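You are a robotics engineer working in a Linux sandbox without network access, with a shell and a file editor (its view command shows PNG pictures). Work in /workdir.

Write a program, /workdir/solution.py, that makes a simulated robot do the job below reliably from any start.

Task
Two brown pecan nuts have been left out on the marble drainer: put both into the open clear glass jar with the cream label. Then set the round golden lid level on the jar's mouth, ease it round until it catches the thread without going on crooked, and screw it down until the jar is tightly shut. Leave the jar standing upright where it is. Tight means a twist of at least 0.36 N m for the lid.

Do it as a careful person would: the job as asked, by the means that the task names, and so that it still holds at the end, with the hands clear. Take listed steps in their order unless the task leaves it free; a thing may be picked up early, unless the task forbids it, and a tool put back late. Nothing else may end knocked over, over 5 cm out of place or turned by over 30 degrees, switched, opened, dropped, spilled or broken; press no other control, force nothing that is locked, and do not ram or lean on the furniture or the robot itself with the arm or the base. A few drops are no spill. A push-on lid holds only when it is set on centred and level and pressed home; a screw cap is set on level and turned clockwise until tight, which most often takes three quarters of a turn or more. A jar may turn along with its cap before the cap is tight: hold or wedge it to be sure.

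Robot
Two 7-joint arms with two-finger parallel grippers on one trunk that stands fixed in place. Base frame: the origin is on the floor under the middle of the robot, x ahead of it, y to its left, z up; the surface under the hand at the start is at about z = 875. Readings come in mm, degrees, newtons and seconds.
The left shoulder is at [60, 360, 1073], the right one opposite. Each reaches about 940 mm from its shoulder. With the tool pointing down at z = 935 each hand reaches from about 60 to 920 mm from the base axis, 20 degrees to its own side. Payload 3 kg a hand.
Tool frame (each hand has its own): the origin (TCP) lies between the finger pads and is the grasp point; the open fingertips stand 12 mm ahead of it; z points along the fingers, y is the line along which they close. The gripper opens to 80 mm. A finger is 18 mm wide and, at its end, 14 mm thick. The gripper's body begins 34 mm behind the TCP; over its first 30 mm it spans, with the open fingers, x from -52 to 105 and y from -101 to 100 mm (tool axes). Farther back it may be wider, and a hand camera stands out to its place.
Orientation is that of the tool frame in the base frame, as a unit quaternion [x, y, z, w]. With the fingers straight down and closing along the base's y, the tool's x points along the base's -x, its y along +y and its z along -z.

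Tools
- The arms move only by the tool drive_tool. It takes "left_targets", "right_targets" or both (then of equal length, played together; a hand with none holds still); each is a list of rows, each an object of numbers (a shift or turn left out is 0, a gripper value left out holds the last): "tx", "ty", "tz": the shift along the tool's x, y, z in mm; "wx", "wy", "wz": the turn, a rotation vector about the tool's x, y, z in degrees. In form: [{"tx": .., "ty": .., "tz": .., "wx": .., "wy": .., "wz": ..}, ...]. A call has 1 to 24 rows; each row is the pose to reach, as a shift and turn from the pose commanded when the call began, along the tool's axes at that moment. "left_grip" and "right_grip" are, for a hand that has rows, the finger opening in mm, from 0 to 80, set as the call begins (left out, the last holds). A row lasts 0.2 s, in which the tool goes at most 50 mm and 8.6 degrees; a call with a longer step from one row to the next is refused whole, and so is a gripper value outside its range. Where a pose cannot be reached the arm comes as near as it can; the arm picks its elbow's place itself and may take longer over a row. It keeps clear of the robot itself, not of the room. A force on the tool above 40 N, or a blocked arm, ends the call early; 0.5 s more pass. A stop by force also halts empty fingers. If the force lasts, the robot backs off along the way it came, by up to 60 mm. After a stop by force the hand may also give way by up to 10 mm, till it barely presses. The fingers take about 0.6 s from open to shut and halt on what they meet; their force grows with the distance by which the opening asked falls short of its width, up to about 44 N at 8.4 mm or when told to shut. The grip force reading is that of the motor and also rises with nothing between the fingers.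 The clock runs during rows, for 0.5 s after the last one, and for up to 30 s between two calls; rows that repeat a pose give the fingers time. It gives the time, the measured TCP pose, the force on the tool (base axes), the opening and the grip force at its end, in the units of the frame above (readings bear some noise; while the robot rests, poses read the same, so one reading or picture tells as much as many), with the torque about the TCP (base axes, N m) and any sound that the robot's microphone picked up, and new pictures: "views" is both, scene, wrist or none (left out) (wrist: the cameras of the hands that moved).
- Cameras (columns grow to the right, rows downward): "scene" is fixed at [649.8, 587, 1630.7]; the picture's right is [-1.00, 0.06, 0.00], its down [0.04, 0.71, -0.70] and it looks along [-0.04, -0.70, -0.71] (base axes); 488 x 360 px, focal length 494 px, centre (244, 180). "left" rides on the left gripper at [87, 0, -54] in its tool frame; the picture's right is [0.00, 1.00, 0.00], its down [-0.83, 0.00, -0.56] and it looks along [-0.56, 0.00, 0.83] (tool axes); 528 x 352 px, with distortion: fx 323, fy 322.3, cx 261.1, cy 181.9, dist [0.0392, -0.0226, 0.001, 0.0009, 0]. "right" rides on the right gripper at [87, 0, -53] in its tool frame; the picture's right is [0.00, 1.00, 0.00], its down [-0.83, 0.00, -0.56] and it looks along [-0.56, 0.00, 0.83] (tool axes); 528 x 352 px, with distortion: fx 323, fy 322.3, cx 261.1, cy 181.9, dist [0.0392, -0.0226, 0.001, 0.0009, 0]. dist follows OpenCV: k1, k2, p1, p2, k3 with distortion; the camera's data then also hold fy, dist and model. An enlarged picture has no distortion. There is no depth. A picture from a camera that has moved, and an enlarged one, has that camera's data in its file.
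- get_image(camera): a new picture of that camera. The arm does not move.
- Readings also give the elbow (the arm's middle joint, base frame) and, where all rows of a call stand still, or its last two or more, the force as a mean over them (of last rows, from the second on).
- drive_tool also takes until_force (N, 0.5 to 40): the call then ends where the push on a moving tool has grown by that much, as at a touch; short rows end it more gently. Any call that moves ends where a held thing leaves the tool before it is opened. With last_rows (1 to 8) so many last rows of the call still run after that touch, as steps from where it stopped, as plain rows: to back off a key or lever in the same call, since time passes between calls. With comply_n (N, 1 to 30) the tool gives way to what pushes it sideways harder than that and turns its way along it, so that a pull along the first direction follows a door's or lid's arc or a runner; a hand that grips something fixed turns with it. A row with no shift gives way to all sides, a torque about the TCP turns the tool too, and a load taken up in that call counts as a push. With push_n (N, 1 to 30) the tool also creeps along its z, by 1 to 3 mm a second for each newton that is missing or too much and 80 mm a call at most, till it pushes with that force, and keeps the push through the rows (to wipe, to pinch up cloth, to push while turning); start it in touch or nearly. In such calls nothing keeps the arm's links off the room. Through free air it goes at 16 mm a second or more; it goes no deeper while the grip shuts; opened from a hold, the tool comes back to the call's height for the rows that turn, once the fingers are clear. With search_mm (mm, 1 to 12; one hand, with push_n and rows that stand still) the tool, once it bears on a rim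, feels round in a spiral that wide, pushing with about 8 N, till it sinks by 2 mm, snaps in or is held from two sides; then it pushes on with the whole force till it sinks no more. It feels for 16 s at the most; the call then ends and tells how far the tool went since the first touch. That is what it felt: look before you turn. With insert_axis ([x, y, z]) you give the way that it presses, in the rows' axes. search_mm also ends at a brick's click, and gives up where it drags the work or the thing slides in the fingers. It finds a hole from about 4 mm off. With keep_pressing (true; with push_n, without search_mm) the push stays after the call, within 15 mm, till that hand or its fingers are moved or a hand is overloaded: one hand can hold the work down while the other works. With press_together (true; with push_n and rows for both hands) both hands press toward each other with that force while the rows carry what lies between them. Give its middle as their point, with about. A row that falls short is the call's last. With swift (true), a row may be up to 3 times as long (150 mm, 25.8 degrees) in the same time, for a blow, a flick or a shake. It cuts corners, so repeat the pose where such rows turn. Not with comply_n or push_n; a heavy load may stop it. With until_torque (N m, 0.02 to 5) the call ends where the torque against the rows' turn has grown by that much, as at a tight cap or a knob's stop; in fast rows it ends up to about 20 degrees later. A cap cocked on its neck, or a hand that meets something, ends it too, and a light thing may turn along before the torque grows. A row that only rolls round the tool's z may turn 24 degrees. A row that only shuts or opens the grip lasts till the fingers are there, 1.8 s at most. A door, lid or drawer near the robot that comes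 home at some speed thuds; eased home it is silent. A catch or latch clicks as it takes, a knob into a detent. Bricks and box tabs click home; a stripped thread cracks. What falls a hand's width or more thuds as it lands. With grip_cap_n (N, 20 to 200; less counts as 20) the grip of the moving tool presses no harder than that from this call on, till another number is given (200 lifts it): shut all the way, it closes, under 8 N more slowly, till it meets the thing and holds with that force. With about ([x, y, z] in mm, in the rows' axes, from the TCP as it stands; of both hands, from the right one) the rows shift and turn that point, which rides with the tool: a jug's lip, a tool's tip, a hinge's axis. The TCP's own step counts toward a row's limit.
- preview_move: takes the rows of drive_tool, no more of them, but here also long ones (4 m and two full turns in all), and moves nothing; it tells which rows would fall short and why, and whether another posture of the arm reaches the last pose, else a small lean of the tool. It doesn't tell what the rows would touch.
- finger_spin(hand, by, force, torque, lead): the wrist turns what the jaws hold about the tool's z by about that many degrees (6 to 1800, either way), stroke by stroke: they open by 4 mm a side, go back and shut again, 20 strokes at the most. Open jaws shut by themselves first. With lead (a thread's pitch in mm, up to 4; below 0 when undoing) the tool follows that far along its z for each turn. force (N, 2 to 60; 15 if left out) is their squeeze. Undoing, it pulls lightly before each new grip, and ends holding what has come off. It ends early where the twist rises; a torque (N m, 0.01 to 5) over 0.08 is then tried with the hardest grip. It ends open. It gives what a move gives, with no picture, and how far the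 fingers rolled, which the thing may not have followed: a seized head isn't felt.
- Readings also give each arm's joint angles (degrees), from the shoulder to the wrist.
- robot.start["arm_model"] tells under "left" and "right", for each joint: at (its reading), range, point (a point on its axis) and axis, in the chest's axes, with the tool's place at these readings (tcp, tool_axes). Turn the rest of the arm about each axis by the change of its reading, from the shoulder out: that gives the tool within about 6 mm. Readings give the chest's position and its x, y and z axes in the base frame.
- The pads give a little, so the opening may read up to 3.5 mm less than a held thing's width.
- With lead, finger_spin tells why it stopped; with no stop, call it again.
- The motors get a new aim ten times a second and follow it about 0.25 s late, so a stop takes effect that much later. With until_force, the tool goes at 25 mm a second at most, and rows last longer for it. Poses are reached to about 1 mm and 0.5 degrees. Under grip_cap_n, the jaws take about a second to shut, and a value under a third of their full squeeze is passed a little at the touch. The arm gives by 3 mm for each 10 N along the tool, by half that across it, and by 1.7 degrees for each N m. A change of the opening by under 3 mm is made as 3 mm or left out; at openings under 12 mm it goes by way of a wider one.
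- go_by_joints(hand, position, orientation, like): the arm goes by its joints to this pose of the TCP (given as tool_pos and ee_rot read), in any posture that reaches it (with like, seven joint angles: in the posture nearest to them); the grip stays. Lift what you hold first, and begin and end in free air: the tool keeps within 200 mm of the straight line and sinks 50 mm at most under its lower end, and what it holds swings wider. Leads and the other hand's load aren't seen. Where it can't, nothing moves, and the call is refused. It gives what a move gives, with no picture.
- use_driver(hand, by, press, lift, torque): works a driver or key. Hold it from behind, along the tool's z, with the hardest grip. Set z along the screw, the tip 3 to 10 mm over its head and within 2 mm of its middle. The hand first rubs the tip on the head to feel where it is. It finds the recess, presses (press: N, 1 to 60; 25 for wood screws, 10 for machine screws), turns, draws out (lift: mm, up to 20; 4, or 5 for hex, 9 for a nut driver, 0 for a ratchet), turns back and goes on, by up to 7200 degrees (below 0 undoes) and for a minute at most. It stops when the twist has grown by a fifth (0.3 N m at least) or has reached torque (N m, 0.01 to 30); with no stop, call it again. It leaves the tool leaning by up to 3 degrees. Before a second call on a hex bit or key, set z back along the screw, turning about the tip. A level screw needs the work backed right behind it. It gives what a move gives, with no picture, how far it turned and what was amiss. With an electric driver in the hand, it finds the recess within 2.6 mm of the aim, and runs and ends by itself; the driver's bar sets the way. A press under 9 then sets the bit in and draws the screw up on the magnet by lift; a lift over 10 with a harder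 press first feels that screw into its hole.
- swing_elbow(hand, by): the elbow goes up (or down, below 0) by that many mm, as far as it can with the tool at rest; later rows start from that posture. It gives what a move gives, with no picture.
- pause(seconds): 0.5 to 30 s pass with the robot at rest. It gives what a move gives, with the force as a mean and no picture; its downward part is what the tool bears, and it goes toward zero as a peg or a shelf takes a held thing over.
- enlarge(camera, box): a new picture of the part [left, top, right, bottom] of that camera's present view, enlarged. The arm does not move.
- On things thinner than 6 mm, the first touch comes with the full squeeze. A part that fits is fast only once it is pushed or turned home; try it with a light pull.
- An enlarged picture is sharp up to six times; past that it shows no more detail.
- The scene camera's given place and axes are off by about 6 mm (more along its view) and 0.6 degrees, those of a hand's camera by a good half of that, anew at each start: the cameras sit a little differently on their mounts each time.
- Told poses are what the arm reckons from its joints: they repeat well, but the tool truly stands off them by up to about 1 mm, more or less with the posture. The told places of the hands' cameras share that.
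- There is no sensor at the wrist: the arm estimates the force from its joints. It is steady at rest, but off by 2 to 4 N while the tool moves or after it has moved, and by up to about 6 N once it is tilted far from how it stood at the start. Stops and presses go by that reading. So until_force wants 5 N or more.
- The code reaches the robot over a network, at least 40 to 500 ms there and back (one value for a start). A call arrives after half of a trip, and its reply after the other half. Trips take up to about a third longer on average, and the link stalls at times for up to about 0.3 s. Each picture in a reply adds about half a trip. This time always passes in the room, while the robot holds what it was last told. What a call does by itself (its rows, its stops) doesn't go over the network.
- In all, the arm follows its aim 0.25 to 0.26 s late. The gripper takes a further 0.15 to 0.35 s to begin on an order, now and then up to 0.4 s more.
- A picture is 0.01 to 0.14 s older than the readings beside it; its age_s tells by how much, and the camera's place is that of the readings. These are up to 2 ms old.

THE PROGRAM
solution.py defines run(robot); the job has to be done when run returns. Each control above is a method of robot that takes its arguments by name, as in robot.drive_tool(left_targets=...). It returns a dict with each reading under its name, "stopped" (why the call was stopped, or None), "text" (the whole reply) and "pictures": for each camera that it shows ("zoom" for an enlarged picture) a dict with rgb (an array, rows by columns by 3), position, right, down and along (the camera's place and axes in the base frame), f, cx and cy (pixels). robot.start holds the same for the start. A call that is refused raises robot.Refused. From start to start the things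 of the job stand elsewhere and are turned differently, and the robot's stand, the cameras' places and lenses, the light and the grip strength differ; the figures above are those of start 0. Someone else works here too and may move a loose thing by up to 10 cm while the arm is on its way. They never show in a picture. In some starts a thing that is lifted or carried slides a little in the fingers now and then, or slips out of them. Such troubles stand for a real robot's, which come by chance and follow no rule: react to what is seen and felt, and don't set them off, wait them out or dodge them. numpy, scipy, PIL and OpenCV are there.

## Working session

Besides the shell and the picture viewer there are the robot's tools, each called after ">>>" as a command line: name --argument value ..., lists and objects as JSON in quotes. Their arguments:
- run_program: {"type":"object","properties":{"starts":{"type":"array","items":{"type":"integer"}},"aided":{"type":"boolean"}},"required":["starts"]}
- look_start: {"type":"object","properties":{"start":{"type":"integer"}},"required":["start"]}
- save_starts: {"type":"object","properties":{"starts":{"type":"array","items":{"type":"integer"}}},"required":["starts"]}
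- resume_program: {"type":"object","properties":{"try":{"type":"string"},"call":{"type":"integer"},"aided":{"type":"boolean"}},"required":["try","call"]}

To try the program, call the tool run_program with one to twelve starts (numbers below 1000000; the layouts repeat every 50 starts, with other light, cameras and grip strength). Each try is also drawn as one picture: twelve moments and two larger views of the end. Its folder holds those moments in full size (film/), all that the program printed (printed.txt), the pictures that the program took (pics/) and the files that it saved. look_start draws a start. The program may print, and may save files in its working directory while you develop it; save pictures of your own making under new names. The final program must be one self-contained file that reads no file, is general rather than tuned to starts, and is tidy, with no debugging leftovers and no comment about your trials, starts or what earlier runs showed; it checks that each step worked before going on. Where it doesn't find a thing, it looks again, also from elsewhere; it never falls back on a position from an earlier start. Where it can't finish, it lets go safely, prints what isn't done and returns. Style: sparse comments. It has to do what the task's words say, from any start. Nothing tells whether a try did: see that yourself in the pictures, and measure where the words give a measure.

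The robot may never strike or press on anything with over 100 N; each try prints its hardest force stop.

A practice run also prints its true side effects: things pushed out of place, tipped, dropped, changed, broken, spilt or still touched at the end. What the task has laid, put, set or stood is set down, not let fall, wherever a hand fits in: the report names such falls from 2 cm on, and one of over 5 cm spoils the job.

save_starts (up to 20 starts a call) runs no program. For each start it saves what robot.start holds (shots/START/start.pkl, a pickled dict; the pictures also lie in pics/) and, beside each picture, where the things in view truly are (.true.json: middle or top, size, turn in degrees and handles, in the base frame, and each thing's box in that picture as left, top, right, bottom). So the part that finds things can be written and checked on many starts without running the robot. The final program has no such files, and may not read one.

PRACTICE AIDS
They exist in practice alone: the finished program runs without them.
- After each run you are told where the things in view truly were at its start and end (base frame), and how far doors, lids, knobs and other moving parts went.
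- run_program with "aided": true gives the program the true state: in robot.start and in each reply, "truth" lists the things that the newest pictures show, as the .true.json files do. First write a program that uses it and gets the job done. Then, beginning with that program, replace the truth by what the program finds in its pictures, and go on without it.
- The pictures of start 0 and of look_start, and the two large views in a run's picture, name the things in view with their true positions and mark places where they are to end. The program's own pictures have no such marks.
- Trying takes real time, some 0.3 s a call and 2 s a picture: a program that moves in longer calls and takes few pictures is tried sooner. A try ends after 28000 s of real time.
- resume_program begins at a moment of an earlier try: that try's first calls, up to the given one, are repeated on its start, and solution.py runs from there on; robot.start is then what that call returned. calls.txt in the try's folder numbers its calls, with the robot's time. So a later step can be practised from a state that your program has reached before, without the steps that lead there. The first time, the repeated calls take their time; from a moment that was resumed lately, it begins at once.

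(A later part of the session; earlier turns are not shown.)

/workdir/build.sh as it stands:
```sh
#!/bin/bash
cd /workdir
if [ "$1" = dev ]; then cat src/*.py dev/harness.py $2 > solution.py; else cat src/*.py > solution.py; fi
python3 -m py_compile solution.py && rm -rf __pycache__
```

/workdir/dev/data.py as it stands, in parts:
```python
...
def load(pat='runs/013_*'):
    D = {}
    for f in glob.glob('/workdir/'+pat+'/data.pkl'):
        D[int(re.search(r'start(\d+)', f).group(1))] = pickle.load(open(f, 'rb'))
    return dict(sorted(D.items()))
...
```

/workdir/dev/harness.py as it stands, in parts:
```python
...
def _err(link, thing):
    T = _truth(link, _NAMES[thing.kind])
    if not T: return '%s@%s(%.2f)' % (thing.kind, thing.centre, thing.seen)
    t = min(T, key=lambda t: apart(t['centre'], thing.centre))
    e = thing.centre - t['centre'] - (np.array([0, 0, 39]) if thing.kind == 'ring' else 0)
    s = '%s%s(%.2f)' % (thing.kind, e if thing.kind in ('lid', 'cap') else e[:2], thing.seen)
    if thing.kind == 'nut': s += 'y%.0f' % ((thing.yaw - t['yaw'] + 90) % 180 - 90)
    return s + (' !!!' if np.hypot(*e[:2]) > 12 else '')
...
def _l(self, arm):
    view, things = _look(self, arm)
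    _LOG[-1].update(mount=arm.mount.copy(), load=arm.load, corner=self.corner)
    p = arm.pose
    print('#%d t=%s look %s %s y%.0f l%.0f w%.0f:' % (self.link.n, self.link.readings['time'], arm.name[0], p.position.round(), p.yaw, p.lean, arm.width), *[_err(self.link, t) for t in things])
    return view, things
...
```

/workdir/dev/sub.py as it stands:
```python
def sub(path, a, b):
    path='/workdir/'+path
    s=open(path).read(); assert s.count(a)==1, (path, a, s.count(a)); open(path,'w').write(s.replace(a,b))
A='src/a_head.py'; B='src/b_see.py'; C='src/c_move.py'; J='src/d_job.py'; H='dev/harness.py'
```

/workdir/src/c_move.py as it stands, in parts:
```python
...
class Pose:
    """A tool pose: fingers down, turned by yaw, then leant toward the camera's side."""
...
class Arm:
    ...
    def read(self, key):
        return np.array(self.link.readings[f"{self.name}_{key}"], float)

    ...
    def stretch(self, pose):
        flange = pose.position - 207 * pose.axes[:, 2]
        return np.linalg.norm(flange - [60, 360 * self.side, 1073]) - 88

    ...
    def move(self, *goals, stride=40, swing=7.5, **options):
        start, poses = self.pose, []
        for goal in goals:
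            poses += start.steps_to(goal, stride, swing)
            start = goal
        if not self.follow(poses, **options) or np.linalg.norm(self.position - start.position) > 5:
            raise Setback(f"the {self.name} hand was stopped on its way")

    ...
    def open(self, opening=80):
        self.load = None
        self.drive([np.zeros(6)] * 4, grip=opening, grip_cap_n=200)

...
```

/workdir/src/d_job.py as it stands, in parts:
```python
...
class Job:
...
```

View /tmp/a.png

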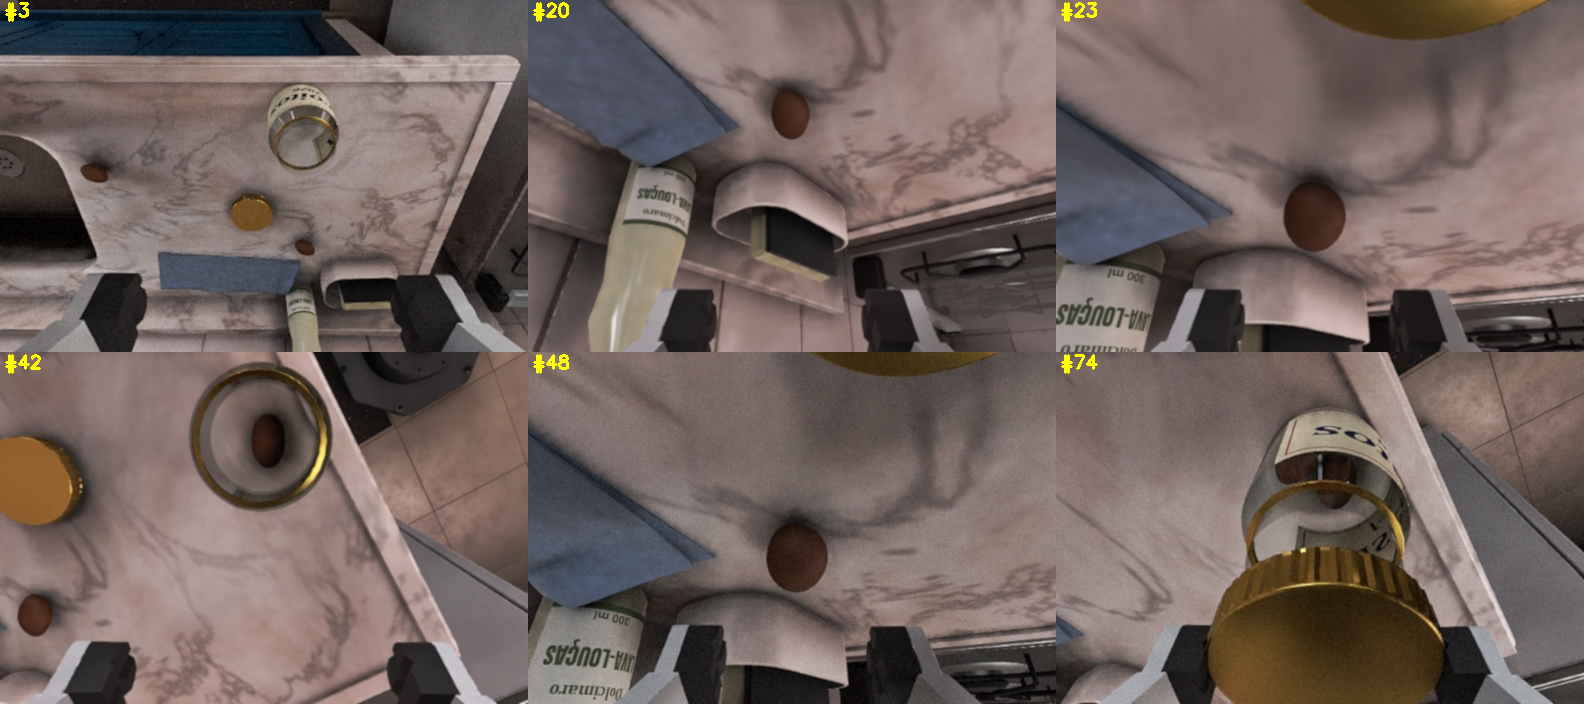

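```bash
cd /workdir && for s in 9 14 15 7; do echo == $s; grep -n -B3 -A1 "drive_tool\|While" runs/017_start$s/log.txt | cut -c1-260 | head -40; done
```

```text
== 9
12-#23 t=47.7 look r [ 614. -188.  936.] y114 l6 w46: nut[-1.6  1. ](0.76)y-6
13-   shut ('right', array([ 611.9, -183.2,  890.4]), 21.1, 18.8)
14-#31 t=60.9 look r [ 584.  -83. 1024.] y114 l0 w21: ring[-0.6 -0.7](0.86) lid[ 0.  -0.7  0.3](0.75)
15:   #36 t=68.1 drive_tool ['heard: thud']
16-#39 t=71.3 look r [ 556.  -23. 1064.] y114 l-18 w80: ring[-0.5 -0.6](1.00) lid[-0.1 -0.8  0.3](0.94)
--
21-#45 t=85.9 look l [750. 127. 935.] y-17 l0 w46: nut[0.8 0.6](0.79)y3
22-   shut ('left', array([751. , 129.3, 889.8]), 21.3, 18.8)
23-#51 t=97.5 look l [ 583.  -82. 1024.] y-17 l0 w21: ring[0.4 0.5](0.86) lid[0.9 1.1 0.1](0.82)
24:   #56 t=105.3 drive_tool ['left hand out of reach, approached as far as the arm can: row 3 (row 3: the arm is stretched; short by 21.0 mm and 5.0 degrees)']
25:While putting the nuts into the jar: the left hand was stopped on its way.
26-#58 t=108.0 look l [ 451.    0. 1231.] y-0 l-0 w80: ring[1.9 0.4](0.92) lid[2.1 0.8 0.3](0.92)
--
33-#79 t=153.4 look r [ 519.  -20. 1130.] y0 l-0 w80: ring[-0.7 -0.4](1.00) lid[-0.1 -0.3  0.2](0.93)
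34-#83 t=163.0 look l [ 560.  -60. 1181.] y-150 l-0 w80: ring[0.1 0.6](0.90)
35-#86 t=173.4 look r [ 562.   59. 1178.] y150 l0 w80:
36:While putting the nuts into the jar: a nut could not be found.
37-#89 t=182.1 look l [ 449.    0. 1229.] y-0 l-0 w80: ring[1.6 0.4](0.90) lid[2.1 0.7 0.3](0.94)
--
42-#104 t=213.5 look r [ 549. -230. 1161.] y85 l0 w80: ring[0.3 0.8](0.92) lid[ 0.2 -0.9  0.2](0.94)
43-#107 t=220.5 look l [ 521.   20. 1129.] y0 l-0 w80: ring[1.1 0.4](1.00) lid[2.  0.6 0.2](0.94)
44-#110 t=227.5 look r [ 520.  -20. 1129.] y-0 l-0 w80: ring[-1.1 -0.2](1.00) lid[-0.6 -0.2  0.3](0.94)
45:   #113 t=237.2 drive_tool ['left hand out of reach, approached as far as the arm can: row 1 (row 1: joint 1 at its end (1 is at the shoulder); short by 10.0 mm and 2.0 ']
46:While putting the nuts into the jar: the left hand was stopped on its way.
47-#115 t=242.1 look l [ 449.    1. 1230.] y0 l0 w80: ring[1.9 0.2](0.93) lid[2.1 0.8 0.3](0.90)
--
52-#130 t=275.7 look r [ 549. -230. 1160.] y85 l-0 w80: ring[0.2 0.8](0.92) lid[ 0.2 -1.   0.2](0.94)
53-#133 t=282.7 look l [ 521.   20. 1130.] y-0 l-0 w80: ring[1.2 0.6](1.00) lid[1.8 0.9 0.3](0.93)
54-#136 t=290.4 look r [ 522.  -22. 1129.] y-0 l0 w80: ring[-0.9 -0.2](1.00) lid[-0.2 -0.1  0.3](0.94)
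55:   #139 t=300.6 drive_tool ['left hand out of reach, approached as far as the arm can: row 1 (row 1: joint 1 at its end (1 is at the shoulder); short by 10.0 mm and 2.0 ']
56:While putting the nuts into the jar: the left hand was stopped on its way.
57-#141 t=305.4 look l [ 450.   -1. 1229.] y0 l0 w80: ring[2.3 0.5](0.93) lid[2.3 1.2 0.3](0.93)
--
62-#156 t=338.1 look r [ 550. -230. 1162.] y85 l0 w80: ring[-0.   0.7](0.92) lid[-0.1 -1.1  0.2](0.94)
63-#159 t=345.0 look l [ 520.   20. 1128.] y0 l0 w80: ring[1.4 0.3](0.99) lid[2.  0.7 0.3](0.94)
64-#162 t=352.1 look r [ 520.  -20. 1131.] y-0 l-0 w80: ring[-0.8 -0.1](1.00) lid[-0.4 -0.1  0.2](0.94)
65:   #165 t=361.4 drive_tool ['left hand out of reach, approached as far as the arm can: row 1 (row 1: joint 1 at its end (1 is at the shoulder); short by 11.0 mm and 2.0 ']
66:While putting the nuts into the jar: the left hand was stopped on its way.
67-#167 t=366.3 look l [ 450.    0. 1230.] y0 l0 w80: ring[1.5 0.2](0.94) lid[1.8 0.6 0.3](0.89)
--
== 14
12-#24 t=51.2 look l [640. 269. 935.] y-117 l0 w46: nut[-0.4 -2.4](0.75)y7
13-   shut ('left', array([640. , 266.4, 889.6]), 21.1, 17.6)
14-#32 t=64.5 look l [ 567.  127. 1025.] y-116 l0 w21: ring[-0.  -1.2](1.00) lid[ 0.6 -1.5  0.2](0.94) nut[-0.3 -2. ](0.71)y9
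15:   #37 t=71.5 drive_tool ['heard: thud']
16-#40 t=74.1 look l [ 537.   68. 1065.] y-116 l-18 w80: ring[-0.2 -1.2](1.00) lid[ 0.6 -1.1  0.4](0.94) nut[ 1.2 -2.1](0.65)y-0
--
20-   plan_grasp ('right', array([697.9, -77.4, 890. ]), 48, 0, 46, 'room 34.5')
21-#46 t=88.1 look r [698. -77. 935.] y48 l-0 w46: nut[ 1.2 -0.1](0.76)y4
22-   shut ('right', array([697.7, -77.6, 889.6]), 21.4, 17.3)
23:   #51 t=99.6 drive_tool ['right hand out of reach, approached as far as the arm can: row 5 (row 5: joint 1 at its end (1 is at the shoulder); short by 36.0 mm and 0.0']
24:While putting the nuts into the jar: the right hand was stopped on its way.
25:   #53 t=107.8 drive_tool ["stopped in row 18 (right hand): the force on the tool changed by as much as was asked; the commanded pose now lies on the row's line, as far"]
26-#58 t=118.6 look l [ 450.   -0. 1230.] y0 l-0 w80: ring[-0.2 -0.3](0.96) lid[-0.9 -1.2  0.4](0.94) nut[-2.9 -1. ](1.00)y-1
--
29-   plan_grasp ('right', array([702.1, -81.8, 890. ]), 49, 0, 46, 'room 34.6')
30-#64 t=131.8 look r [702. -82. 935.] y49 l-0 w46: nut[ 0.  -0.7](0.79)y1
31-   shut ('right', array([702.1, -81.8, 889.8]), 23.7, 17.5)
32:   #68 t=142.2 drive_tool ['right hand out of reach, approached as far as the arm can: row 5 (row 5: joint 1 at its end (1 is at the shoulder); short by 33.0 mm and 0.0']
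33:While putting the nuts into the jar: the right hand was stopped on its way.
34:   #70 t=150.3 drive_tool ["stopped in row 18 (right hand): the force on the tool changed by as much as was asked; the commanded pose now lies on the row's line, as far"]
35-#75 t=161.2 look l [ 450.   -0. 1230.] y-0 l-0 w80: ring[-0.1 -0.3](0.96) lid[-0.7 -1.   0.4](0.94) nut[-2.2 -1.4](1.00)y0
--
38-   plan_grasp ('right', array([701.8, -80.7, 890. ]), 50, 0, 46, 'room 34.5')
39-#81 t=174.5 look r [701. -81. 935.] y50 l0 w46: nut[ 0.3 -1.4](0.79)y1
40-   shut ('right', array([701.8, -80.6, 889.9]), 23.7, 17.7)
41:   #85 t=184.6 drive_tool ['right hand out of reach, approached as far as the arm can: row 4 (row 4: joint 1 at its end (1 is at the shoulder); short by 5.0 mm and 0.0 ']
42:While putting the nuts into the jar: the right hand was stopped on its way.
43-#92 t=203.6 look l [ 452.    1. 1228.] y0 l-0 w80: ring[-0.2 -0.4](0.96) lid[-0.9 -1.2  0.3](0.94) nut[-2.8 -0.8](1.00)y-1
--
46-   plan_grasp ('right', array([701.2, -79.8, 890. ]), 51, 0, 46, 'room 34.4')
47-#98 t=216.9 look r [701. -80. 935.] y52 l0 w47: nut[ 0.1 -0.9](0.81)y1
48-   shut ('right', array([700.6, -80.9, 889.9]), 23.7, 17.4)
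49:   #102 t=227.0 drive_tool ['right hand out of reach, approached as far as the arm can: row 4 (row 4: joint 1 at its end (1 is at the shoulder); short by 3.0 mm and 0.0 ']
50:While putting the nuts into the jar: the right hand was stopped on its way.
51-#109 t=245.9 look l [ 451.    0. 1231.] y-0 l0 w80: ring[-0.4 -0.5](0.96) lid[-1.2 -1.1  0.4](0.94) nut[-3.2 -0.7](1.00)y1
--
54-   plan_grasp ('right', array([701. , -79.8, 890. ]), 52, 0, 46, 'room 34.6')
55-#115 t=259.3 look r [701. -80. 935.] y52 l0 w47: nut[ 0.2 -0.7](0.79)y1
56-   shut ('right', array([700.9, -79.9, 890. ]), 23.7, 17.7)
57:   #119 t=269.6 drive_tool ['right hand out of reach, approached as far as the arm can: row 5 (row 5: joint 1 at its end (1 is at the shoulder); short by 35.0 mm and 0.0']
== 15
12-#23 t=42.5 look r [ 635. -243.  935.] y-77 l-0 w46: nut[-0.5 -0.7](0.96)y1
13-   shut ('right', array([ 635.8, -243.5,  890.3]), 21.3, 19.8)
14-#29 t=53.6 look r [ 486. -198. 1024.] y-71 l-0 w21: ring[-0.3 -0.4](0.88)
15:   #32 t=58.3 drive_tool ['heard: thud']
16-#35 t=61.3 look r [ 507. -261. 1065.] y-71 l-18 w80: ring[ 0.4 -0.7](1.00)
--
21-#41 t=73.7 look l [658.  68. 936.] y-36 l0 w46: nut[1.  0.1](0.74)y3
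22-   shut ('left', array([658.8,  66.1, 890.2]), 21.3, 19.5)
23-#47 t=85.5 look l [ 487. -200. 1025.] y-36 l0 w21: ring[0.8 0.8](1.00)
24:   #52 t=93.2 drive_tool ['left hand out of reach, approached as far as the arm can: row 2 (row 2: the arm is stretched; short by 5.0 mm and 1.0 degrees)']
25:While putting the nuts into the jar: the left hand was stopped on its way.
26-#54 t=96.0 look l [ 450.    0. 1230.] y-0 l-0 w80: ring[ 0.8 -0. ](0.97) lid[0.5 0.9 0.3](0.93)
--
33-#75 t=139.3 look r [ 519.  -20. 1130.] y0 l-0 w80: lid[ 0.9 -0.5  0.3](0.93)
34-#78 t=148.4 look l [ 560.  -60. 1182.] y-150 l-0 w80: ring[-0.3 -0.3](0.86)
35-#81 t=158.4 look r [ 560.   60. 1179.] y150 l0 w80:
36:While putting the nuts into the jar: a nut could not be found.
37-#85 t=167.3 look l [ 449.   -0. 1231.] y0 l-0 w80: ring[ 0.8 -0.2](0.97) lid[0.3 0.7 0.3](0.92)
--
44-#106 t=210.6 look r [ 521.  -20. 1130.] y-0 l0 w80: lid[ 1.2 -0.5  0.4](0.93)
45-#109 t=218.7 look l [ 561.  -59. 1181.] y-150 l-0 w80: ring[-0.6 -0.2](0.85)
46-#113 t=230.2 look r [ 559.   60. 1180.] y150 l-0 w80:
47:While putting the nuts into the jar: a nut could not be found.
48-#116 t=239.1 look l [ 450.    0. 1230.] y0 l0 w80: ring[ 0.7 -0.1](1.00) lid[0.1 1.1 0.4](0.92)
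--
55-#137 t=282.1 look r [ 520.  -20. 1131.] y-0 l0 w80: lid[ 1.  -0.3  0.3](0.93)
56-#141 t=291.3 look l [ 560.  -60. 1180.] y-150 l-0 w80: ring[-0.8 -0.6](0.88)
57-#145 t=301.9 look r [ 560.   61. 1180.] y150 l-0 w80:
58:While putting the nuts into the jar: a nut could not be found.
59-#148 t=310.1 look l [ 451.    0. 1228.] y0 l-0 w80: ring[0.8 0.2](1.00) lid[0.5 1.3 0.3](0.92)
--
63-#160 t=334.5 look l [ 550.  231. 1160.] y-85 l-0 w80: lid[ 0.2  1.6 -0. ](0.93)
64-#163 t=341.0 look r [ 550. -230. 1159.] y85 l-0 w80: ring[-0.5  2.3](1.00) lid[1.4 2.  0.1](0.94)
65-#166 t=347.6 look l [ 521.   20. 1131.] y-0 l0 w80: lid[0.2 0.8 0.3](0.94) nut[349.3 272.3](0.62)y56 !!!
66:While putting the nuts into the jar: there is no room to take the nut.
67:While putting the nuts into the jar: there is no room to take the nut.
68:While putting the nuts into the jar: there is no room to take the nut.
69:While putting the nuts into the jar: there is no room to take the nut.
70:While putting the nuts into the jar: there is no room to take the nut.
71:While putting the nuts into the jar: there is no room to take the nut.
== 7
12-#24 t=56.6 look l [589. 122. 936.] y-44 l0 w46: nut[1.  0.3](0.76)y3
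13-   shut ('left', array([588.4, 122.9, 889.2]), 21.1, 22.4)
14-#32 t=71.9 look l [ 462.   27. 1025.] y-44 l-0 w21: ring[1.1 0.2](1.00) lid[2.2 0.5 0.1](0.92)
15:   #35 t=78.3 drive_tool ['heard: thud']
16-#38 t=82.2 look l [ 510.  -20. 1065.] y-44 l-18 w80: ring[ 0.9 -0.5](1.00) lid[1.3 0.2 0.3](0.92)
17-   count_nuts (1, 1.06)
18-   plan_grasp ('right', array([ 605.6, -194.4,  890. ]), 83, 0, 46, 'room 78.9')
19:While putting the nuts into the jar: no clear way was found.
20-   plan_grasp ('right', array([ 605.6, -194.4,  890. ]), 83, 0, 46, 'room 78.9')
21:While putting the nuts into the jar: no clear way was found.
22-   plan_grasp ('right', array([ 605.6, -194.4,  890. ]), 83, 0, 46, 'room 78.9')
23:While putting the nuts into the jar: no clear way was found.
24-   plan_grasp ('right', array([ 605.6, -194.4,  890. ]), 83, 0, 46, 'room 78.9')
25:While putting the nuts into the jar: no clear way was found.
26-   plan_grasp ('right', array([ 605.6, -194.4,  890. ]), 83, 0, 46, 'room 78.9')
27:While putting the nuts into the jar: no clear way was found.
28-   plan_grasp ('right', array([ 605.6, -194.4,  890. ]), 83, 0, 46, 'room 78.9')
29:While putting the nuts into the jar: no clear way was found.
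30-   plan_grasp ('right', array([ 605.6, -194.4,  890. ]), 83, 0, 46, 'room 78.9')
31:While putting the nuts into the jar: no clear way was found.
32-   plan_grasp ('right', array([ 605.6, -194.4,  890. ]), 83, 0, 46, 'room 78.9')
33:While putting the nuts into the jar: no clear way was found.
34-   plan_grasp ('right', array([ 605.6, -194.4,  890. ]), 83, 0, 46, 'room 78.9')
35:While putting the nuts into the jar: no clear way was found.
36-   plan_grasp ('right', array([ 605.6, -194.4,  890. ]), 83, 0, 46, 'room 78.9')
37:While putting the nuts into the jar: no clear way was found.
38-Not done: putting the nuts into the jar, setting the lid on, screwing the lid tight.
```

```bash
cd /workdir && grep -l preview runs/*/solution.py; grep -h -i -A3 "preview\|fall short\|fell short" runs/00*/printed.txt runs/01[0-5]*/printed.txt | cut -c1-400 | head -30; head -30 runs/017_start9/calls.txt | cut -c1-250
```

```text
runs/014_start7/solution.py
dict_keys(['stopped', 'text', 'left hand would fall short', 'truth', 'pictures']) left hand would fall short: row 1, 2, 3 (row 1: the arm would meet the other arm; short by 107.0 mm and 0.0 degrees; no clear posture reaches the last pose from here; it does with the tool turned by [1.0, -11.0, -11.0] degrees about the base axes)
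0 400 -300: left hand would fall short: row 1, 2, 3 (row 1: the arm would meet the other arm; short by 107.0 mm and 0.0 degrees; no clear posture reaches the last || -200: left hand would fall short: row 1, 2 (row 1: the arm would meet the other arm; short by 19.0 mm and 0.0 degrees; another posture of the arm reaches th || -100: every row is in reach || 0: every row is in reach || 60: every row i
0 430 -300: left hand would fall short: row 1, 2, 3 (row 1: the arm would meet the other arm; short by 83.0 mm and 0.0 degrees; another posture of the arm reaches || -200: every row is in reach || -100: every row is in reach || 0: every row is in reach || 60: every row is in reach
0 462 -300: every row is in reach || -200: every row is in reach || -100: every row is in reach || 0: every row is in reach || 60: every row is in reach
0 500 -300: every row is in reach || -200: every row is in reach || -100: every row is in reach || 0: every row is in reach || 60: every row is in reach
0 580 -300: every row is in reach || -200: every row is in reach || -100: every row is in reach || 0: every row is in reach || 60: every row is in reach
--
20 400 -300: left hand would fall short: row 1 (row 1: the arm would meet the other arm; short by 4.0 mm and 0.0 degrees; another posture of the arm reaches the la || -200: every row is in reach || -100: every row is in reach || 0: every row is in reach || 60: every row is in reach
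20 430 -300: every row is in reach || -200: every row is in reach || -100: every row is in reach || 0: every row is in reach || 60: every row is in reach
20 462 -300: every row is in reach || -200: every row is in reach || -100: every row is in reach || 0: every row is in reach || 60: every row is in reach
20 500 -300: every row is in reach || -200: every row is in reach || -100: every row is in reach || 0: every row is in reach || 60: every row is in reach
--
20 680 -300: every row is in reach || -200: every row is in reach || -100: every row is in reach || 0: every row is in reach || 60: left hand would fall short: row 1, 2 (row 1: joint 5 at its end (1 is at the shoulder); short by 29.0 mm and 3.0 degrees; another posture of the arm r
40 400 -300: every row is in reach || -200: every row is in reach || -100: every row is in reach || 0: left hand would fall short: row 1 (row 1: joint 5 at its end (1 is at the shoulder); short by 4.0 mm and 2.0 degrees; another posture of the arm reach || 60: left hand would fall short: row 1, 2 (row 1: joint 4, 5 at its end (1 is at the shoulder); short by 16.0 mm and 8.0 degrees; another postur
40 430 -300: every row is in reach || -200: every row is in reach || -100: every row is in reach || 0: left hand would fall short: row 1, 2 (row 1: joint 5 at its end (1 is at the shoulder); short by 12.0 mm and 5.0 degrees; another posture of the arm r || 60: left hand would fall short: row 1, 2 (row 1: joint 5 at its end (1 is at the shoulder); short by 16.0 mm and 11.0 degrees; another posture 
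40 462 -300: every row is in reach || -200: every row is in reach || -100: every row is in reach || 0: left hand would fall short: row 1, 2 (row 1: joint 5 at its end (1 is at the shoulder); short by 20.0 mm and 8.0 degrees; another posture of the arm r || 60: left hand would fall short: row 1, 2, 3 (row 1: joint 5 at its end (1 is at the shoulder); short by 18.0 mm and 13.0 degrees; another postu
40 500 -300: every row is in reach || -200: every row is in reach || -100: left hand would fall short: row 1, 2 (row 1: joint 5 at its end (1 is at the shoulder); short by 19.0 mm and 4.0 degrees; another posture of the arm r || 0: left hand would fall short: row 1, 2 (row 1: joint 5 at its end (1 is at the shoulder); short by 30.0 mm and 11.0 degrees; another posture of the arm  || 60: left hand 
40 580 -300: every row is in reach || -200: left hand would fall short: row 2 (row 2: joint 5 at its end (1 is at the shoulder); short by 159.0 mm and 1.0 degrees; another posture of the arm rea || -100: left hand would fall short: row 1, 2, 3 (row 1: joint 5 at its end (1 is at the shoulder); short by 53.0 mm and 9.0 degrees; another posture of the ar || 0: left hand would fall short: row 1, 2, 3
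40 680 -300: every row is in reach || -200: left hand would fall short: row 1, 2 (row 1: joint 5 at its end (1 is at the shoulder); short by 76.0 mm and 8.0 degrees; another posture of the arm r || -100: left hand would fall short: row 1, 2, 3 (row 1: joint 5 at its end (1 is at the shoulder); short by 98.0 mm and 14.0 degrees; another posture of the a || 0: left hand would fall short: row 1, 2, 3
1 2.4 s drive_tool
2 4.6 s drive_tool
3 4.8 s get_image
4 9.8 s drive_tool
5 11.2 s drive_tool
6 11.4 s get_image
7 14.9 s drive_tool
8 15.0 s get_image
9 18.4 s drive_tool
10 18.6 s get_image
11 23.2 s drive_tool
12 27.9 s drive_tool
13 29.6 s drive_tool
14 29.7 s get_image
15 33.2 s drive_tool
16 33.4 s get_image
17 36.8 s drive_tool
18 37.0 s get_image
19 41.7 s drive_tool
20 41.9 s get_image
21 43.2 s drive_tool
22 47.7 s drive_tool
23 47.8 s get_image
24 49.0 s drive_tool
25 50.2 s drive_tool
26 51.3 s drive_tool
27 53.9 s drive_tool
28 57.2 s drive_tool
29 59.4 s drive_tool
30 60.9 s drive_tool
```

```bash
cd /workdir && python3 - <<'E'
import sys; sys.path.insert(0,'dev')
from sub import *
sub(H, """arm.width), *[_err(self.link, t) for t in things])""", """arm.width), *[_err(self.link, t) for t in things], 'q', arm.read('joint angles').round().astype(int))""")
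E
cat > dev/e11.py <<'E'

def run(robot):
    job = Job(robot)
    L, R = job.arms
    def go(arm, x, y, z, yaw, lean=0):
        try: arm.move(Pose(np.array([x, y, z], float), yaw, lean)); ok = ''
        except Setback as e: ok = 'FAIL'
        print(arm.name[0], x, y, z, yaw, lean, arm.read('joint angles').round().astype(int), arm.read('elbow').round(), 'st %.0f' % arm.stretch(Pose(np.array([x, y, z], float), yaw, lean)), ok)
    go(L, 330, 440, 1200, 0)
    go(R, 330, -440, 1200, 0)
    for p in [(450,-300,1130,20),(560,-200,1070,35),(630,-140,1040,48),(698,-77,1025,48),(698,-77,960,48),(698,-77,1025,48),(650,-10,1025,48),(610,60,1025,48),(566,128,1025,48),(450,-100,1130,48),(330,-440,1200,0),
              (450,-200,1100,20),(566,128,1025,48),(566,128,1025,170),(566,128,1025,0),(698,-77,1025,48),(566,128,1025,48),(640,200,1025,48),(330,-440,1200,0)]:
        go(R, *p)
E
./build.sh dev dev/e11.py
```

```text
(no output)
```

>>> run_program --starts '[14]' --aided true

```text
start 14: the program ran to its end; ended at 50 s after 22 calls; force stops 0; side effects: none; picture: runs/018_start14/film.png
truly, at the start (base frame, mm): pecan nut middle [697.0, -77.0, 887.0], turned 45.0 degrees; biscuit jar middle [566.0, 128.0, 929.0], turned 165.0 degrees; pecan nut middle [640.0, 269.0, 887.0], turned -120.0 degrees; spare wall tap middle [789.0, 106.0, 1162.0], turned to 0.0 degrees (shut 0.0, open 120.0); front right pan grate middle [465.0, 589.0, 886.0], turned -90.0 degrees; lid middle [650.0, 30.0, 882.0], turned -90.0 degrees; front right burner cap middle [465.0, 589.0, 887.0], turned -90.0 degrees; front right burner knob middle [320.0, 547.0, 878.0], turned to 0.0 degrees (shut 0.0, open 160.0)
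truly, at the end (base frame, mm): pecan nut middle [697.0, -77.0, 887.0], turned 45.0 degrees; biscuit jar middle [566.0, 128.0, 929.0], turned 165.0 degrees; pecan nut middle [640.0, 269.0, 887.0], turned -120.0 degrees; front right burner knob middle [320.0, 547.0, 878.0], turned to 0.0 degrees (shut 0.0, open 160.0); front right pan grate middle [465.0, 589.0, 886.0], turned -90.0 degrees; front right burner cap middle [465.0, 589.0, 887.0], turned -90.0 degrees; back right burner knob middle [320.0, 632.0, 878.0], turned to 0.0 degrees (shut 0.0, open 160.0); oven knob middle [320.0, 715.0, 878.0], turned to 0.0 degrees (shut 0.0, open 170.0)
truly, parts that move: spare wall tap turns from 0 (shut) to 120 (open) degrees: 0 at the start, 0 to 0 on the way, 0 at the end; front right burner knob turns from 0 (shut) to 160 (open) degrees: 0 at the start, 0 to 0 on the way, 0 at the end; back right burner knob turns from 0 (shut) to 160 (open) degrees: 0 at the start, 0 to 0 on the way, 0 at the end; oven knob turns from 0 (shut) to 170 (open) degrees: 0 at the start, 0 to 0 on the way, 0 at the end; oven lamp switch turns from 0 (shut) to 30 (open) degrees: -0 at the start, -0 to -0 on the way, -0 at the end
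l 330 440 1200 0 0 [ -4 -52  -8 143  -6  89  -9] [-138.  360. 1333.] st 349 
r 330 -440 1200 0 0 [  7 -53 -15 142 -12  90  -2] [-142. -406. 1326.] st 349 
r 450 -300 1130 20 0 [ 20 -30 -10 139  -5  71  -6] [ -15. -402. 1388.] st 387 
r 560 -200 1070 35 0 [ 26  -4  -8 123   0  60 -17] [ 119. -344. 1394.] st 475 
r 630 -140 1040 48 0 [ 27  12  -6 107   1  60 -28] [ 196. -301. 1364.] st 547 
r 698 -77 1025 48 0 [ 27  29  -4  85   2  66 -26] [ 263. -262. 1310.] st 628 
r 698 -77 960 48 0 [ 29  32  -6  89   4  59 -26] [ 274. -253. 1295.] st 616 
r 698 -77 1025 48 0 [ 29  29  -6  84   3  67 -25] [ 261. -259. 1309.] st 628 
r 650 -10 1025 48 0 [ 34  26  -4  89   2  65 -19] [ 241. -245. 1319.] st 616 
r 610 60 1025 48 0 [ 39  28  -2  86   1  66 -11] [ 233. -224. 1314.] st 622 
r 566 128 1025 48 0 [44 30  0 83  0 67 -4] [ 225. -202. 1306.] st 633 
r 450 -100 1130 48 0 [ 40 -16  -5 127  -2  69 -13] [  58. -371. 1399.] st 450 
r 330 -440 1200 0 0 [ 13 -54 -18 142 -15  91   2] [-140. -431. 1321.] st 349 
r 450 -200 1100 20 0 [ 30 -23  -7 138  -3  65   5] [  21. -394. 1395.] st 394 
r 566 128 1025 48 0 [40 30  4 83 -2 67 -3] [ 230. -207. 1306.] st 633 
r 566 128 1025 170 0 [  28   31   21   83  -12   68 -120] [ 251. -227. 1303.] st 633 
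r 566 128 1025 0 0 [48 30 -5 83  3 67 42] [ 218. -195. 1306.] st 633 
r 698 -77 1025 48 0 [ 26  29  -2  84   2  67 -25] [ 266. -265. 1308.] st 628 
r 566 128 1025 48 0 [41 30  4 83 -2 67 -3] [ 229. -205. 1306.] st 633 
   #21 t=45.0 drive_tool ['right hand out of reach, approached as far as the arm can: row 3 (row 3: the arm is stretched; short by 17.0 mm and 0.0 degrees)']
r 640 200 1025 48 0 [43 61  3 30 -3 89 -4] [ 288. -141. 1156.] st 734 FAIL
r 330 -440 1200 0 0 [ 14 -55 -19 142 -16  92   3] [-142. -438. 1318.] st 349
```

```bash
cd /workdir && for s in 016_start1 017_start2 017_start3 017_start19; do echo == $s; sed -n '/inhand/,$p' runs/$s/log.txt | cut -c1-230; done; python3 -c "
import json,glob
for f in sorted(glob.glob('shots/*/pics/*scene.true.json'))[:4]:
    for t in json.load(open(f)):
        if 'jar' in t['name']: print(t)
"
```

```text
== 016_start1
== 017_start2
   inhand lid[ 1.7 -0.8  0. ](0.32) [0.3 0.4 0. ] [0] [-0.3  1.8  0. ]
   #73 t=138.5 drive_tool ["stopped in row 3 (right hand): the force on the tool changed by as much as was asked; the commanded pose now lies on the row's line, as far "]
   seat [1.  0.5 8.3] [([481.0, 115.0, 991.0], 1)]
#76 t=140.9 look r [ 481.  114. 1025.] y-30 l-1 w67: ring[ 1.9 -0.9](0.62)
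   inhand lid[ 1.7 -0.4  0.5](0.32) [0.1 1.8 0. ] [1] [-0.3  1.8  0. ]
   #79 t=145.8 drive_tool ["stopped in row 4 (right hand): the force on the tool changed by as much as was asked; the commanded pose now lies on the row's line, as far "]
   seat [0.8 0.3 0.5] [([481.0, 115.0, 983.0], 2)]
   check_lid right [ 481.8  114.6 1025. ] ('cap[ 0.8 -0.9 -1.3](0.94)', array([481.8, 114.1, 981.7]), array([-0.,  0.,  0.]))
   check_lid right [ 391.2  113.8 1050.5] ('cap[ 0.5 -0.6 -1.4](0.93)', array([481.5, 114.4, 981.6]), array([ 0.,  0., -0.]))
   check_lid right [390.4 114.3 945. ] ('cap[ 2.  -0.1 -1.4](0.64)', array([483. , 114.9, 981.6]), array([ 0.2, -0.1, -0. ]))
   check_lid right [442.2 114.1 945.1] ('cap[ 1.1 -0.6 -1.1](0.94)', array([482.1, 114.4, 981.9]), array([-0.2,  0.1,  0. ]))
   shut ('right', array([472.7, 114. , 945.2]), 77.5, 27.8)
   check_lid left [ 481.1  114.5 1035.3] ('cap[-1.1 -0.1 -1.1](0.94)', array([479.9, 112.9, 981.9]), array([ 0.1, -0.1, -0. ]))
   shut ('left', array([480.3, 112.9, 988.4]), 66.3, 28.0)
   stroke [480.4 113.3 987.5] y-214 F [-0.1  3.4  7. ] Tz 0.24 rest 0.26 hold 0.08 [([481.0, 113.0, 982.0], -163.0, 2), ([479.0, 114.0, 930.0], -137.0, 2)]
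   shut ('left', array([480.2, 112.9, 988.1]), 66.7, 27.8)
   stroke [480.  113.6 987.1] y-214 F [-0.5  2.1  4.1] Tz 0.04 rest 0.04 hold 0.03 [([481.0, 113.0, 981.0], 123.0, 2), ([479.0, 114.0, 930.0], -137.0, 2)]
   shut ('left', array([479.7, 112.5, 987.4]), 67.0, 27.9)
   stroke [479.9 113.9 986.6] y-214 F [-2.   4.3  5.6] Tz 0.11 rest 0.07 hold 0.04 [([481.0, 113.0, 980.0], 49.0, 2), ([479.0, 114.0, 930.0], -137.0, 2)]
   shut ('left', array([480.1, 113. , 986.7]), 67.3, 27.3)
   #119 t=235.5 drive_tool ['stopped in row 7 (left hand): the torque grew by the amount asked; the commanded pose is now the measured one']
   stroke [479.9 113.3 986.4] y-165 F [-0.2  0.3  0.8] Tz -0.03 rest 0.02 hold 0.16 [([481.0, 114.0, 980.0], 24.0, 2), ([479.0, 114.0, 930.0], -137.0, 2)]
   step [479.9 113.2 986.4] y-167 F [ 0.1 -0.6  0.1] Tz 0.28 rest 0.02 hold -0.18 [([481.0, 113.0, 980.0], 22.0, 2), ([479.0, 114.0, 930.0], -138.0, 2)]
   step [479.9 113.2 986.4] y-170 F [0.5 0.3 1.1] Tz 0.50 rest 0.02 hold -0.28 [([481.0, 113.0, 980.0], 19.0, 2), ([479.0, 114.0, 930.0], -138.0, 2)]
   step [479.9 113.3 986.3] y-173 F [-0.2  1.3 -0.4] Tz 0.47 rest 0.02 hold -0.35 [([481.0, 113.0, 980.0], 16.0, 2), ([479.0, 114.0, 930.0], -138.0, 2)]
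   step [479.9 113.2 986.3] y-176 F [ 0.2 -0.3 -0.1] Tz 0.56 rest 0.02 hold -0.37 [([481.0, 113.0, 980.0], 13.0, 2), ([479.0, 114.0, 930.0], -138.0, 2)]
   step [480.  113.3 986.3] y-179 F [-0.3 -0.5  0.1] Tz 0.57 rest 0.02 hold -0.48 [([481.0, 113.0, 980.0], 10.0, 2), ([479.0, 114.0, 930.0], -138.0, 2)]
   step [480.  113.3 986.2] y-182 F [-0.6 -0.5  0.5] Tz 0.65 rest 0.02 hold -0.53 [([481.0, 113.0, 980.0], 7.0, 2), ([479.0, 114.0, 930.0], -138.0, 2)]
   step [480.  113.3 986.2] y-184 F [ 0.4 -0.7  0.2] Tz 0.76 rest 0.02 hold -0.60 [([481.0, 113.0, 980.0], 4.0, 2), ([479.0, 114.0, 930.0], -139.0, 2)]
   turned 266.92709934152475
   check_lid left [ 479.8  113.  1035.1] ('cap[-0.2 -0.6  1. ](0.93)', array([480.8, 113.4, 981. ]), array([ 0.1, -0.1, -0. ]))
Both nuts are in the jar and its lid is tight.
== 017_start3
   inhand lid[ 1.4  1.  -0.1](0.32) [-0.1 -0.7  0. ] [0] [0.2 0.1 0. ]
   #74 t=129.4 drive_tool ["stopped in row 4 (right hand): the force on the tool changed by as much as was asked; the commanded pose now lies on the row's line, as far "]
   seat [-0.2  0.1  1.2] [([499.0, -34.0, 982.0], 0)]
   check_lid right [ 499.2  -34.5 1025.2] ('cap[ 1.   0.5 -1.3](0.89)', array([499. , -33.5, 980.7]), array([-0. , -0.1, -0. ]))
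   check_lid left [ 409.7  -33.5 1050.1] ('cap[-0.1 -0.4 -1.5](0.85)', array([497.9, -34.4, 980.5]), array([-0.,  0.,  0.]))
   check_lid left [407.6 -35.3 944.7] ('cap[ 1.4 -1.  -1.5](0.94)', array([499.4, -35. , 980.5]), array([ 0. , -0.1, -0. ]))
   check_lid left [459.3 -34.2 945.2] ('cap[ 0.8 -1.2 -1.3](0.94)', array([498.8, -35.2, 980.7]), array([ 0. , -0.1, -0. ]))
   shut ('left', array([490.5, -35.7, 944.9]), 78.1, 41.9)
   check_lid right [ 499.5  -33.1 1034.9] ('cap[-0.4  0.2 -0.8](0.90)', array([498.6, -34.8, 981.2]), array([-0. , -0.1, -0. ]))
   shut ('right', array([498.7, -35.2, 988.3]), 66.6, 41.7)
   stroke [499.3 -35.  987.4] y140 F [-0.8 -5.   8.2] Tz -0.02 rest -0.09 hold -0.60 [([499.0, -35.0, 981.0], -171.0, 0), ([499.0, -35.0, 929.0], 111.0, 0)]
   shut ('right', array([499.1, -34.9, 987.8]), 66.9, 42.1)
   stroke [499.1 -35.6 986.9] y140 F [-1.1 -0.1  4.9] Tz -0.15 rest -0.24 hold -0.42 [([499.0, -35.0, 980.0], 109.0, 0), ([499.0, -35.0, 929.0], 111.0, 0)]
   shut ('right', array([498.7, -35.3, 987.2]), 66.9, 41.4)
   stroke [498.9 -34.9 986.2] y140 F [-1.6 -2.4  4.1] Tz -0.01 rest -0.22 hold -0.44 [([499.0, -35.0, 979.0], 30.0, 0), ([499.0, -35.0, 929.0], 111.0, 0)]
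   shut ('right', array([499. , -34.2, 987.4]), 67.2, 41.6)
   #122 t=223.7 drive_tool ['stopped in row 4 (right hand): the torque grew by the amount asked; the commanded pose is now the measured one']
   stroke [499.  -34.2 987.2] y207 F [0.5 0.7 1. ] Tz -0.33 rest -0.14 hold -0.06 [([499.0, -34.0, 979.0], 17.0, 0), ([499.0, -35.0, 929.0], 111.0, 0)]
   step [498.8 -34.4 987.2] y206 F [0.4 0.2 0.7] Tz 0.32 rest -0.14 hold -0.91 [([498.0, -35.0, 979.0], 15.0, 0), ([498.0, -35.0, 929.0], 110.0, 0)]
   step [498.4 -34.6 987.4] y203 F [0.5 0.  0. ] Tz 0.32 rest -0.14 hold -1.00 [([498.0, -35.0, 979.0], 12.0, 0), ([498.0, -35.0, 929.0], 110.0, 0)]
   step [498.4 -34.6 987.3] y200 F [ 0.1 -0.7  0.5] Tz 0.37 rest -0.14 hold -1.01 [([498.0, -35.0, 979.0], 10.0, 0), ([498.0, -35.0, 929.0], 110.0, 0)]
   step [498.8 -34.5 987.4] y197 F [-0.5 -0.8 -0.7] Tz 0.42 rest -0.14 hold -1.04 [([499.0, -35.0, 979.0], 7.0, 0), ([499.0, -35.0, 929.0], 110.0, 0)]
   step [498.7 -34.6 987.3] y194 F [-0.1 -0.9 -0.4] Tz 0.49 rest -0.14 hold -1.14 [([498.0, -35.0, 979.0], 4.0, 0), ([498.0, -35.0, 929.0], 110.0, 0)]
   step [498.6 -34.7 987.3] y191 F [ 0.7 -0.7  0.3] Tz 0.51 rest -0.14 hold -1.16 [([498.0, -35.0, 979.0], 1.0, 0), ([498.0, -35.0, 929.0], 110.0, 0)]
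   step [498.5 -34.8 987.2] y188 F [1.  0.  1.1] Tz 0.42 rest -0.14 hold -1.19 [([498.0, -35.0, 979.0], -2.0, 0), ([498.0, -35.0, 929.0], 110.0, 0)]
   step [498.5 -35.  987.2] y186 F [ 1.1 -0.7  0.9] Tz 0.61 rest -0.14 hold -1.32 [([498.0, -35.0, 979.0], -5.0, 0), ([498.0, -35.0, 929.0], 108.0, 0)]
   turned 274.2805145295313
   check_lid right [ 499.3  -34.8 1034.6] ('cap[0.9 1.4 1.2](0.94)', array([499.9, -33.6, 980.2]), array([-0. , -0.1, -0. ]))
Both nuts are in the jar and its lid is tight.
== 017_start19
   inhand lid[-0.8 -0.5  0.9](0.31) [-0.3 -0.9  0. ] [1] [0.6 2.  0. ]
   #71 t=125.1 drive_tool ["stopped in row 3 (right hand): the force on the tool changed by as much as was asked; the commanded pose now lies on the row's line, as far "]
   seat [1.1 0.1 9.4] [([481.0, -42.0, 991.0], 3)]
#74 t=127.5 look r [ 479.  -42. 1025.] y150 l3 w67: ring[1.1 0.1](0.58)
   inhand lid[-0.5  0.4  1.2](0.31) [0.6 1.4 0. ] [3] [0.6 2.  0. ]
   #78 t=133.0 drive_tool ["stopped in row 4 (right hand): the force on the tool changed by as much as was asked; the commanded pose now lies on the row's line, as far "]
   seat [ 0.2 -0.6  1.8] [([480.0, -42.0, 983.0], 2)]
   check_lid right [ 479.   -41.5 1025.3] ('cap[-1.3  0.7 -0.4](0.76)', array([478.7, -41.3, 982.6]), array([ 0.2, -0.1, -0. ]))
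   check_lid left [ 389.3  -41.4 1050.7] ('cap[ 1.  -0.2 -0.9](0.88)', array([481. , -42.2, 982.1]), array([0. , 0.1, 0. ]))
   check_lid left [389.5 -41.9 944.7] ('cap[ 2.  -0.1 -1. ](0.83)', array([482. , -42.1, 982. ]), array([ 0. , -0.1, -0. ]))
   check_lid left [440.3 -41.5 944.8] ('cap[ 1.   0.3 -1. ](0.93)', array([481. , -41.7, 982. ]), array([ 0.1, -0. , -0. ]))
   shut ('left', array([472.4, -41.8, 944.9]), 79.6, 27.6)
While screwing the lid tight: the fingers missed the jar.
   #94 t=165.8 drive_tool ['heard: thud', 'stopped in row 7 (left hand): the held thing left the tool; the commanded pose is now the measured one']
While screwing the lid tight: the left hand was stopped on its way.
   check_lid left [ 389.1  -41.8 1050.1] None
While screwing the lid tight: the lid is not on the jar.
#104 t=186.4 look l [ 448.   -0. 1231.] y-0 l-0 w80: nut[ 1.5 -0.1](0.65)y2
#107 t=193.8 look r [ 449.    0. 1231.] y0 l-0 w80: nut[ 0.4 -0.1](0.79)y-3
#110 t=200.0 look l [ 461.  200. 1200.] y-35 l-0 w80: lid[  22.3 -130.8 -103.8](0.53) !!! nut[ 1.1 -7.8](0.67)y1
   plan_grasp ('right', array([ 482.3, -175.8,  890. ]), -45, 0, 80, 'room 20.8')
#113 t=205.6 look r [ 484. -176. 1027.] y-45 l0 w80:
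While setting the lid on: the lid is no longer where it was.
#116 t=211.9 look l [ 450.    0. 1230.] y0 l0 w80: nut[ 2.  -0.6](0.72)y-3
#119 t=218.9 look r [ 448.    1. 1228.] y0 l-0 w80: nut[ 0.9 -0.1](0.75)y-1
#122 t=224.9 look l [ 460.  200. 1198.] y-35 l-0 w80: lid[  22.9 -132.9 -103.9](0.49) !!! nut[ 1.  -8.3](0.68)y4
   plan_grasp ('right', array([ 482.9, -177.9,  890. ]), -45, 0, 80, 'room 22.4')
#125 t=230.6 look r [ 484. -179. 1025.] y-45 l0 w80:
While setting the lid on: the lid is no longer where it was.
#128 t=236.9 look l [ 451.    0. 1230.] y-0 l0 w80: nut[ 2.2 -0.8](0.74)y-2
#131 t=244.0 look r [ 451.    0. 1232.] y-0 l-0 w80: nut[0.2 0.1](0.72)y-2
#134 t=250.3 look l [ 460.  199. 1199.] y-35 l-0 w80: lid[  22.4 -131.6 -103.8](0.51) !!! nut[ 0.4 -7.9](0.68)y4
   plan_grasp ('right', array([ 482.4, -176.6,  890. ]), 45, 0, 80, 'room 17.8')
#137 t=255.9 look r [ 483. -178. 1025.] y45 l-0 w80:
While setting the lid on: the lid is no longer where it was.
#140 t=262.3 look l [ 451.    0. 1230.] y-0 l-0 w80: nut[ 2.1 -0.8](0.72)y-2
#143 t=269.4 look r [ 450.    1. 1229.] y-0 l-0 w80: nut[ 0.1 -0.1](0.76)y-4
#146 t=275.6 look l [ 460.  199. 1200.] y-35 l-0 w80: lid[  22.7 -132.  -103.8](0.53) !!! nut[ 0.8 -8.2](0.71)y2
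   plan_grasp ('right', array([ 482.7, -177. ,  890. ]), 45, 0, 80, 'room 17.9')
#149 t=281.2 look r [ 482. -177. 1025.] y45 l-0 w80:
While setting the lid on: the lid is no longer where it was.
#152 t=287.5 look l [ 451.    0. 1232.] y0 l0 w80: nut[ 2.  -0.8](0.72)y-2
#155 t=294.6 look r [ 451.   -0. 1230.] y-0 l-0 w80: nut[ 0.4 -0.1](0.72)y-4
#158 t=300.7 look l [ 461.  200. 1200.] y-35 l-0 w80: lid[  22.2 -131.  -103.7](0.54) !!! nut[ 1.2 -8. ](0.71)y1
   plan_grasp ('right', array([ 482.2, -176. ,  890. ]), -45, 0, 80, 'room 20.9')
#161 t=306.3 look r [ 481. -175. 1024.] y-45 l0 w80:
While setting the lid on: the lid is no longer where it was.
#164 t=312.6 look l [ 448.   -0. 1232.] y-0 l0 w80: nut[ 2.2 -0.8](0.72)y-2
#167 t=319.6 look r [ 450.   -0. 1230.] y-0 l0 w80: nut[0.7 0.2](0.76)y-1
#170 t=326.0 look l [ 460.  200. 1200.] y-35 l0 w80: lid[  23.  -131.4 -103.8](0.50) !!! nut[ 0.6 -7.8](0.68)y3
   plan_grasp ('right', array([ 483. , -176.4,  890. ]), 45, 0, 80, 'room 17.4')
#173 t=331.5 look r [ 483. -176. 1026.] y45 l0 w80:
While setting the lid on: the lid is no longer where it was.
#176 t=337.9 look l [ 451.    0. 1230.] y0 l-0 w80: nut[ 1.9 -0.8](0.72)y-3
#179 t=344.9 look r [ 452.   -1. 1230.] y-0 l-0 w80: nut[0.6 0.1](0.75)y-2
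#182 t=350.9 look l [ 460.  200. 1200.] y-35 l0 w80: lid[  22.1 -131.2 -103.8](0.53) !!! nut[ 0.7 -7.7](0.68)y2
   plan_grasp ('right', array([ 482.1, -176.2,  890. ]), 45, 0, 80, 'room 17.6')
#185 t=356.5 look r [ 481. -176. 1024.] y45 l-0 w80:
While setting the lid on: the lid is no longer where it was.
Not done: setting the lid on, screwing the lid tight.sed: can't read runs/016_start1/log.txt: No such file or directory
Traceback (most recent call last):
  File "<string>", line 5, in <module>
    if 'jar' in t['name']: print(t)
                ~^^^^^^^^
TypeError: string indices must be integers, not 'str'
```

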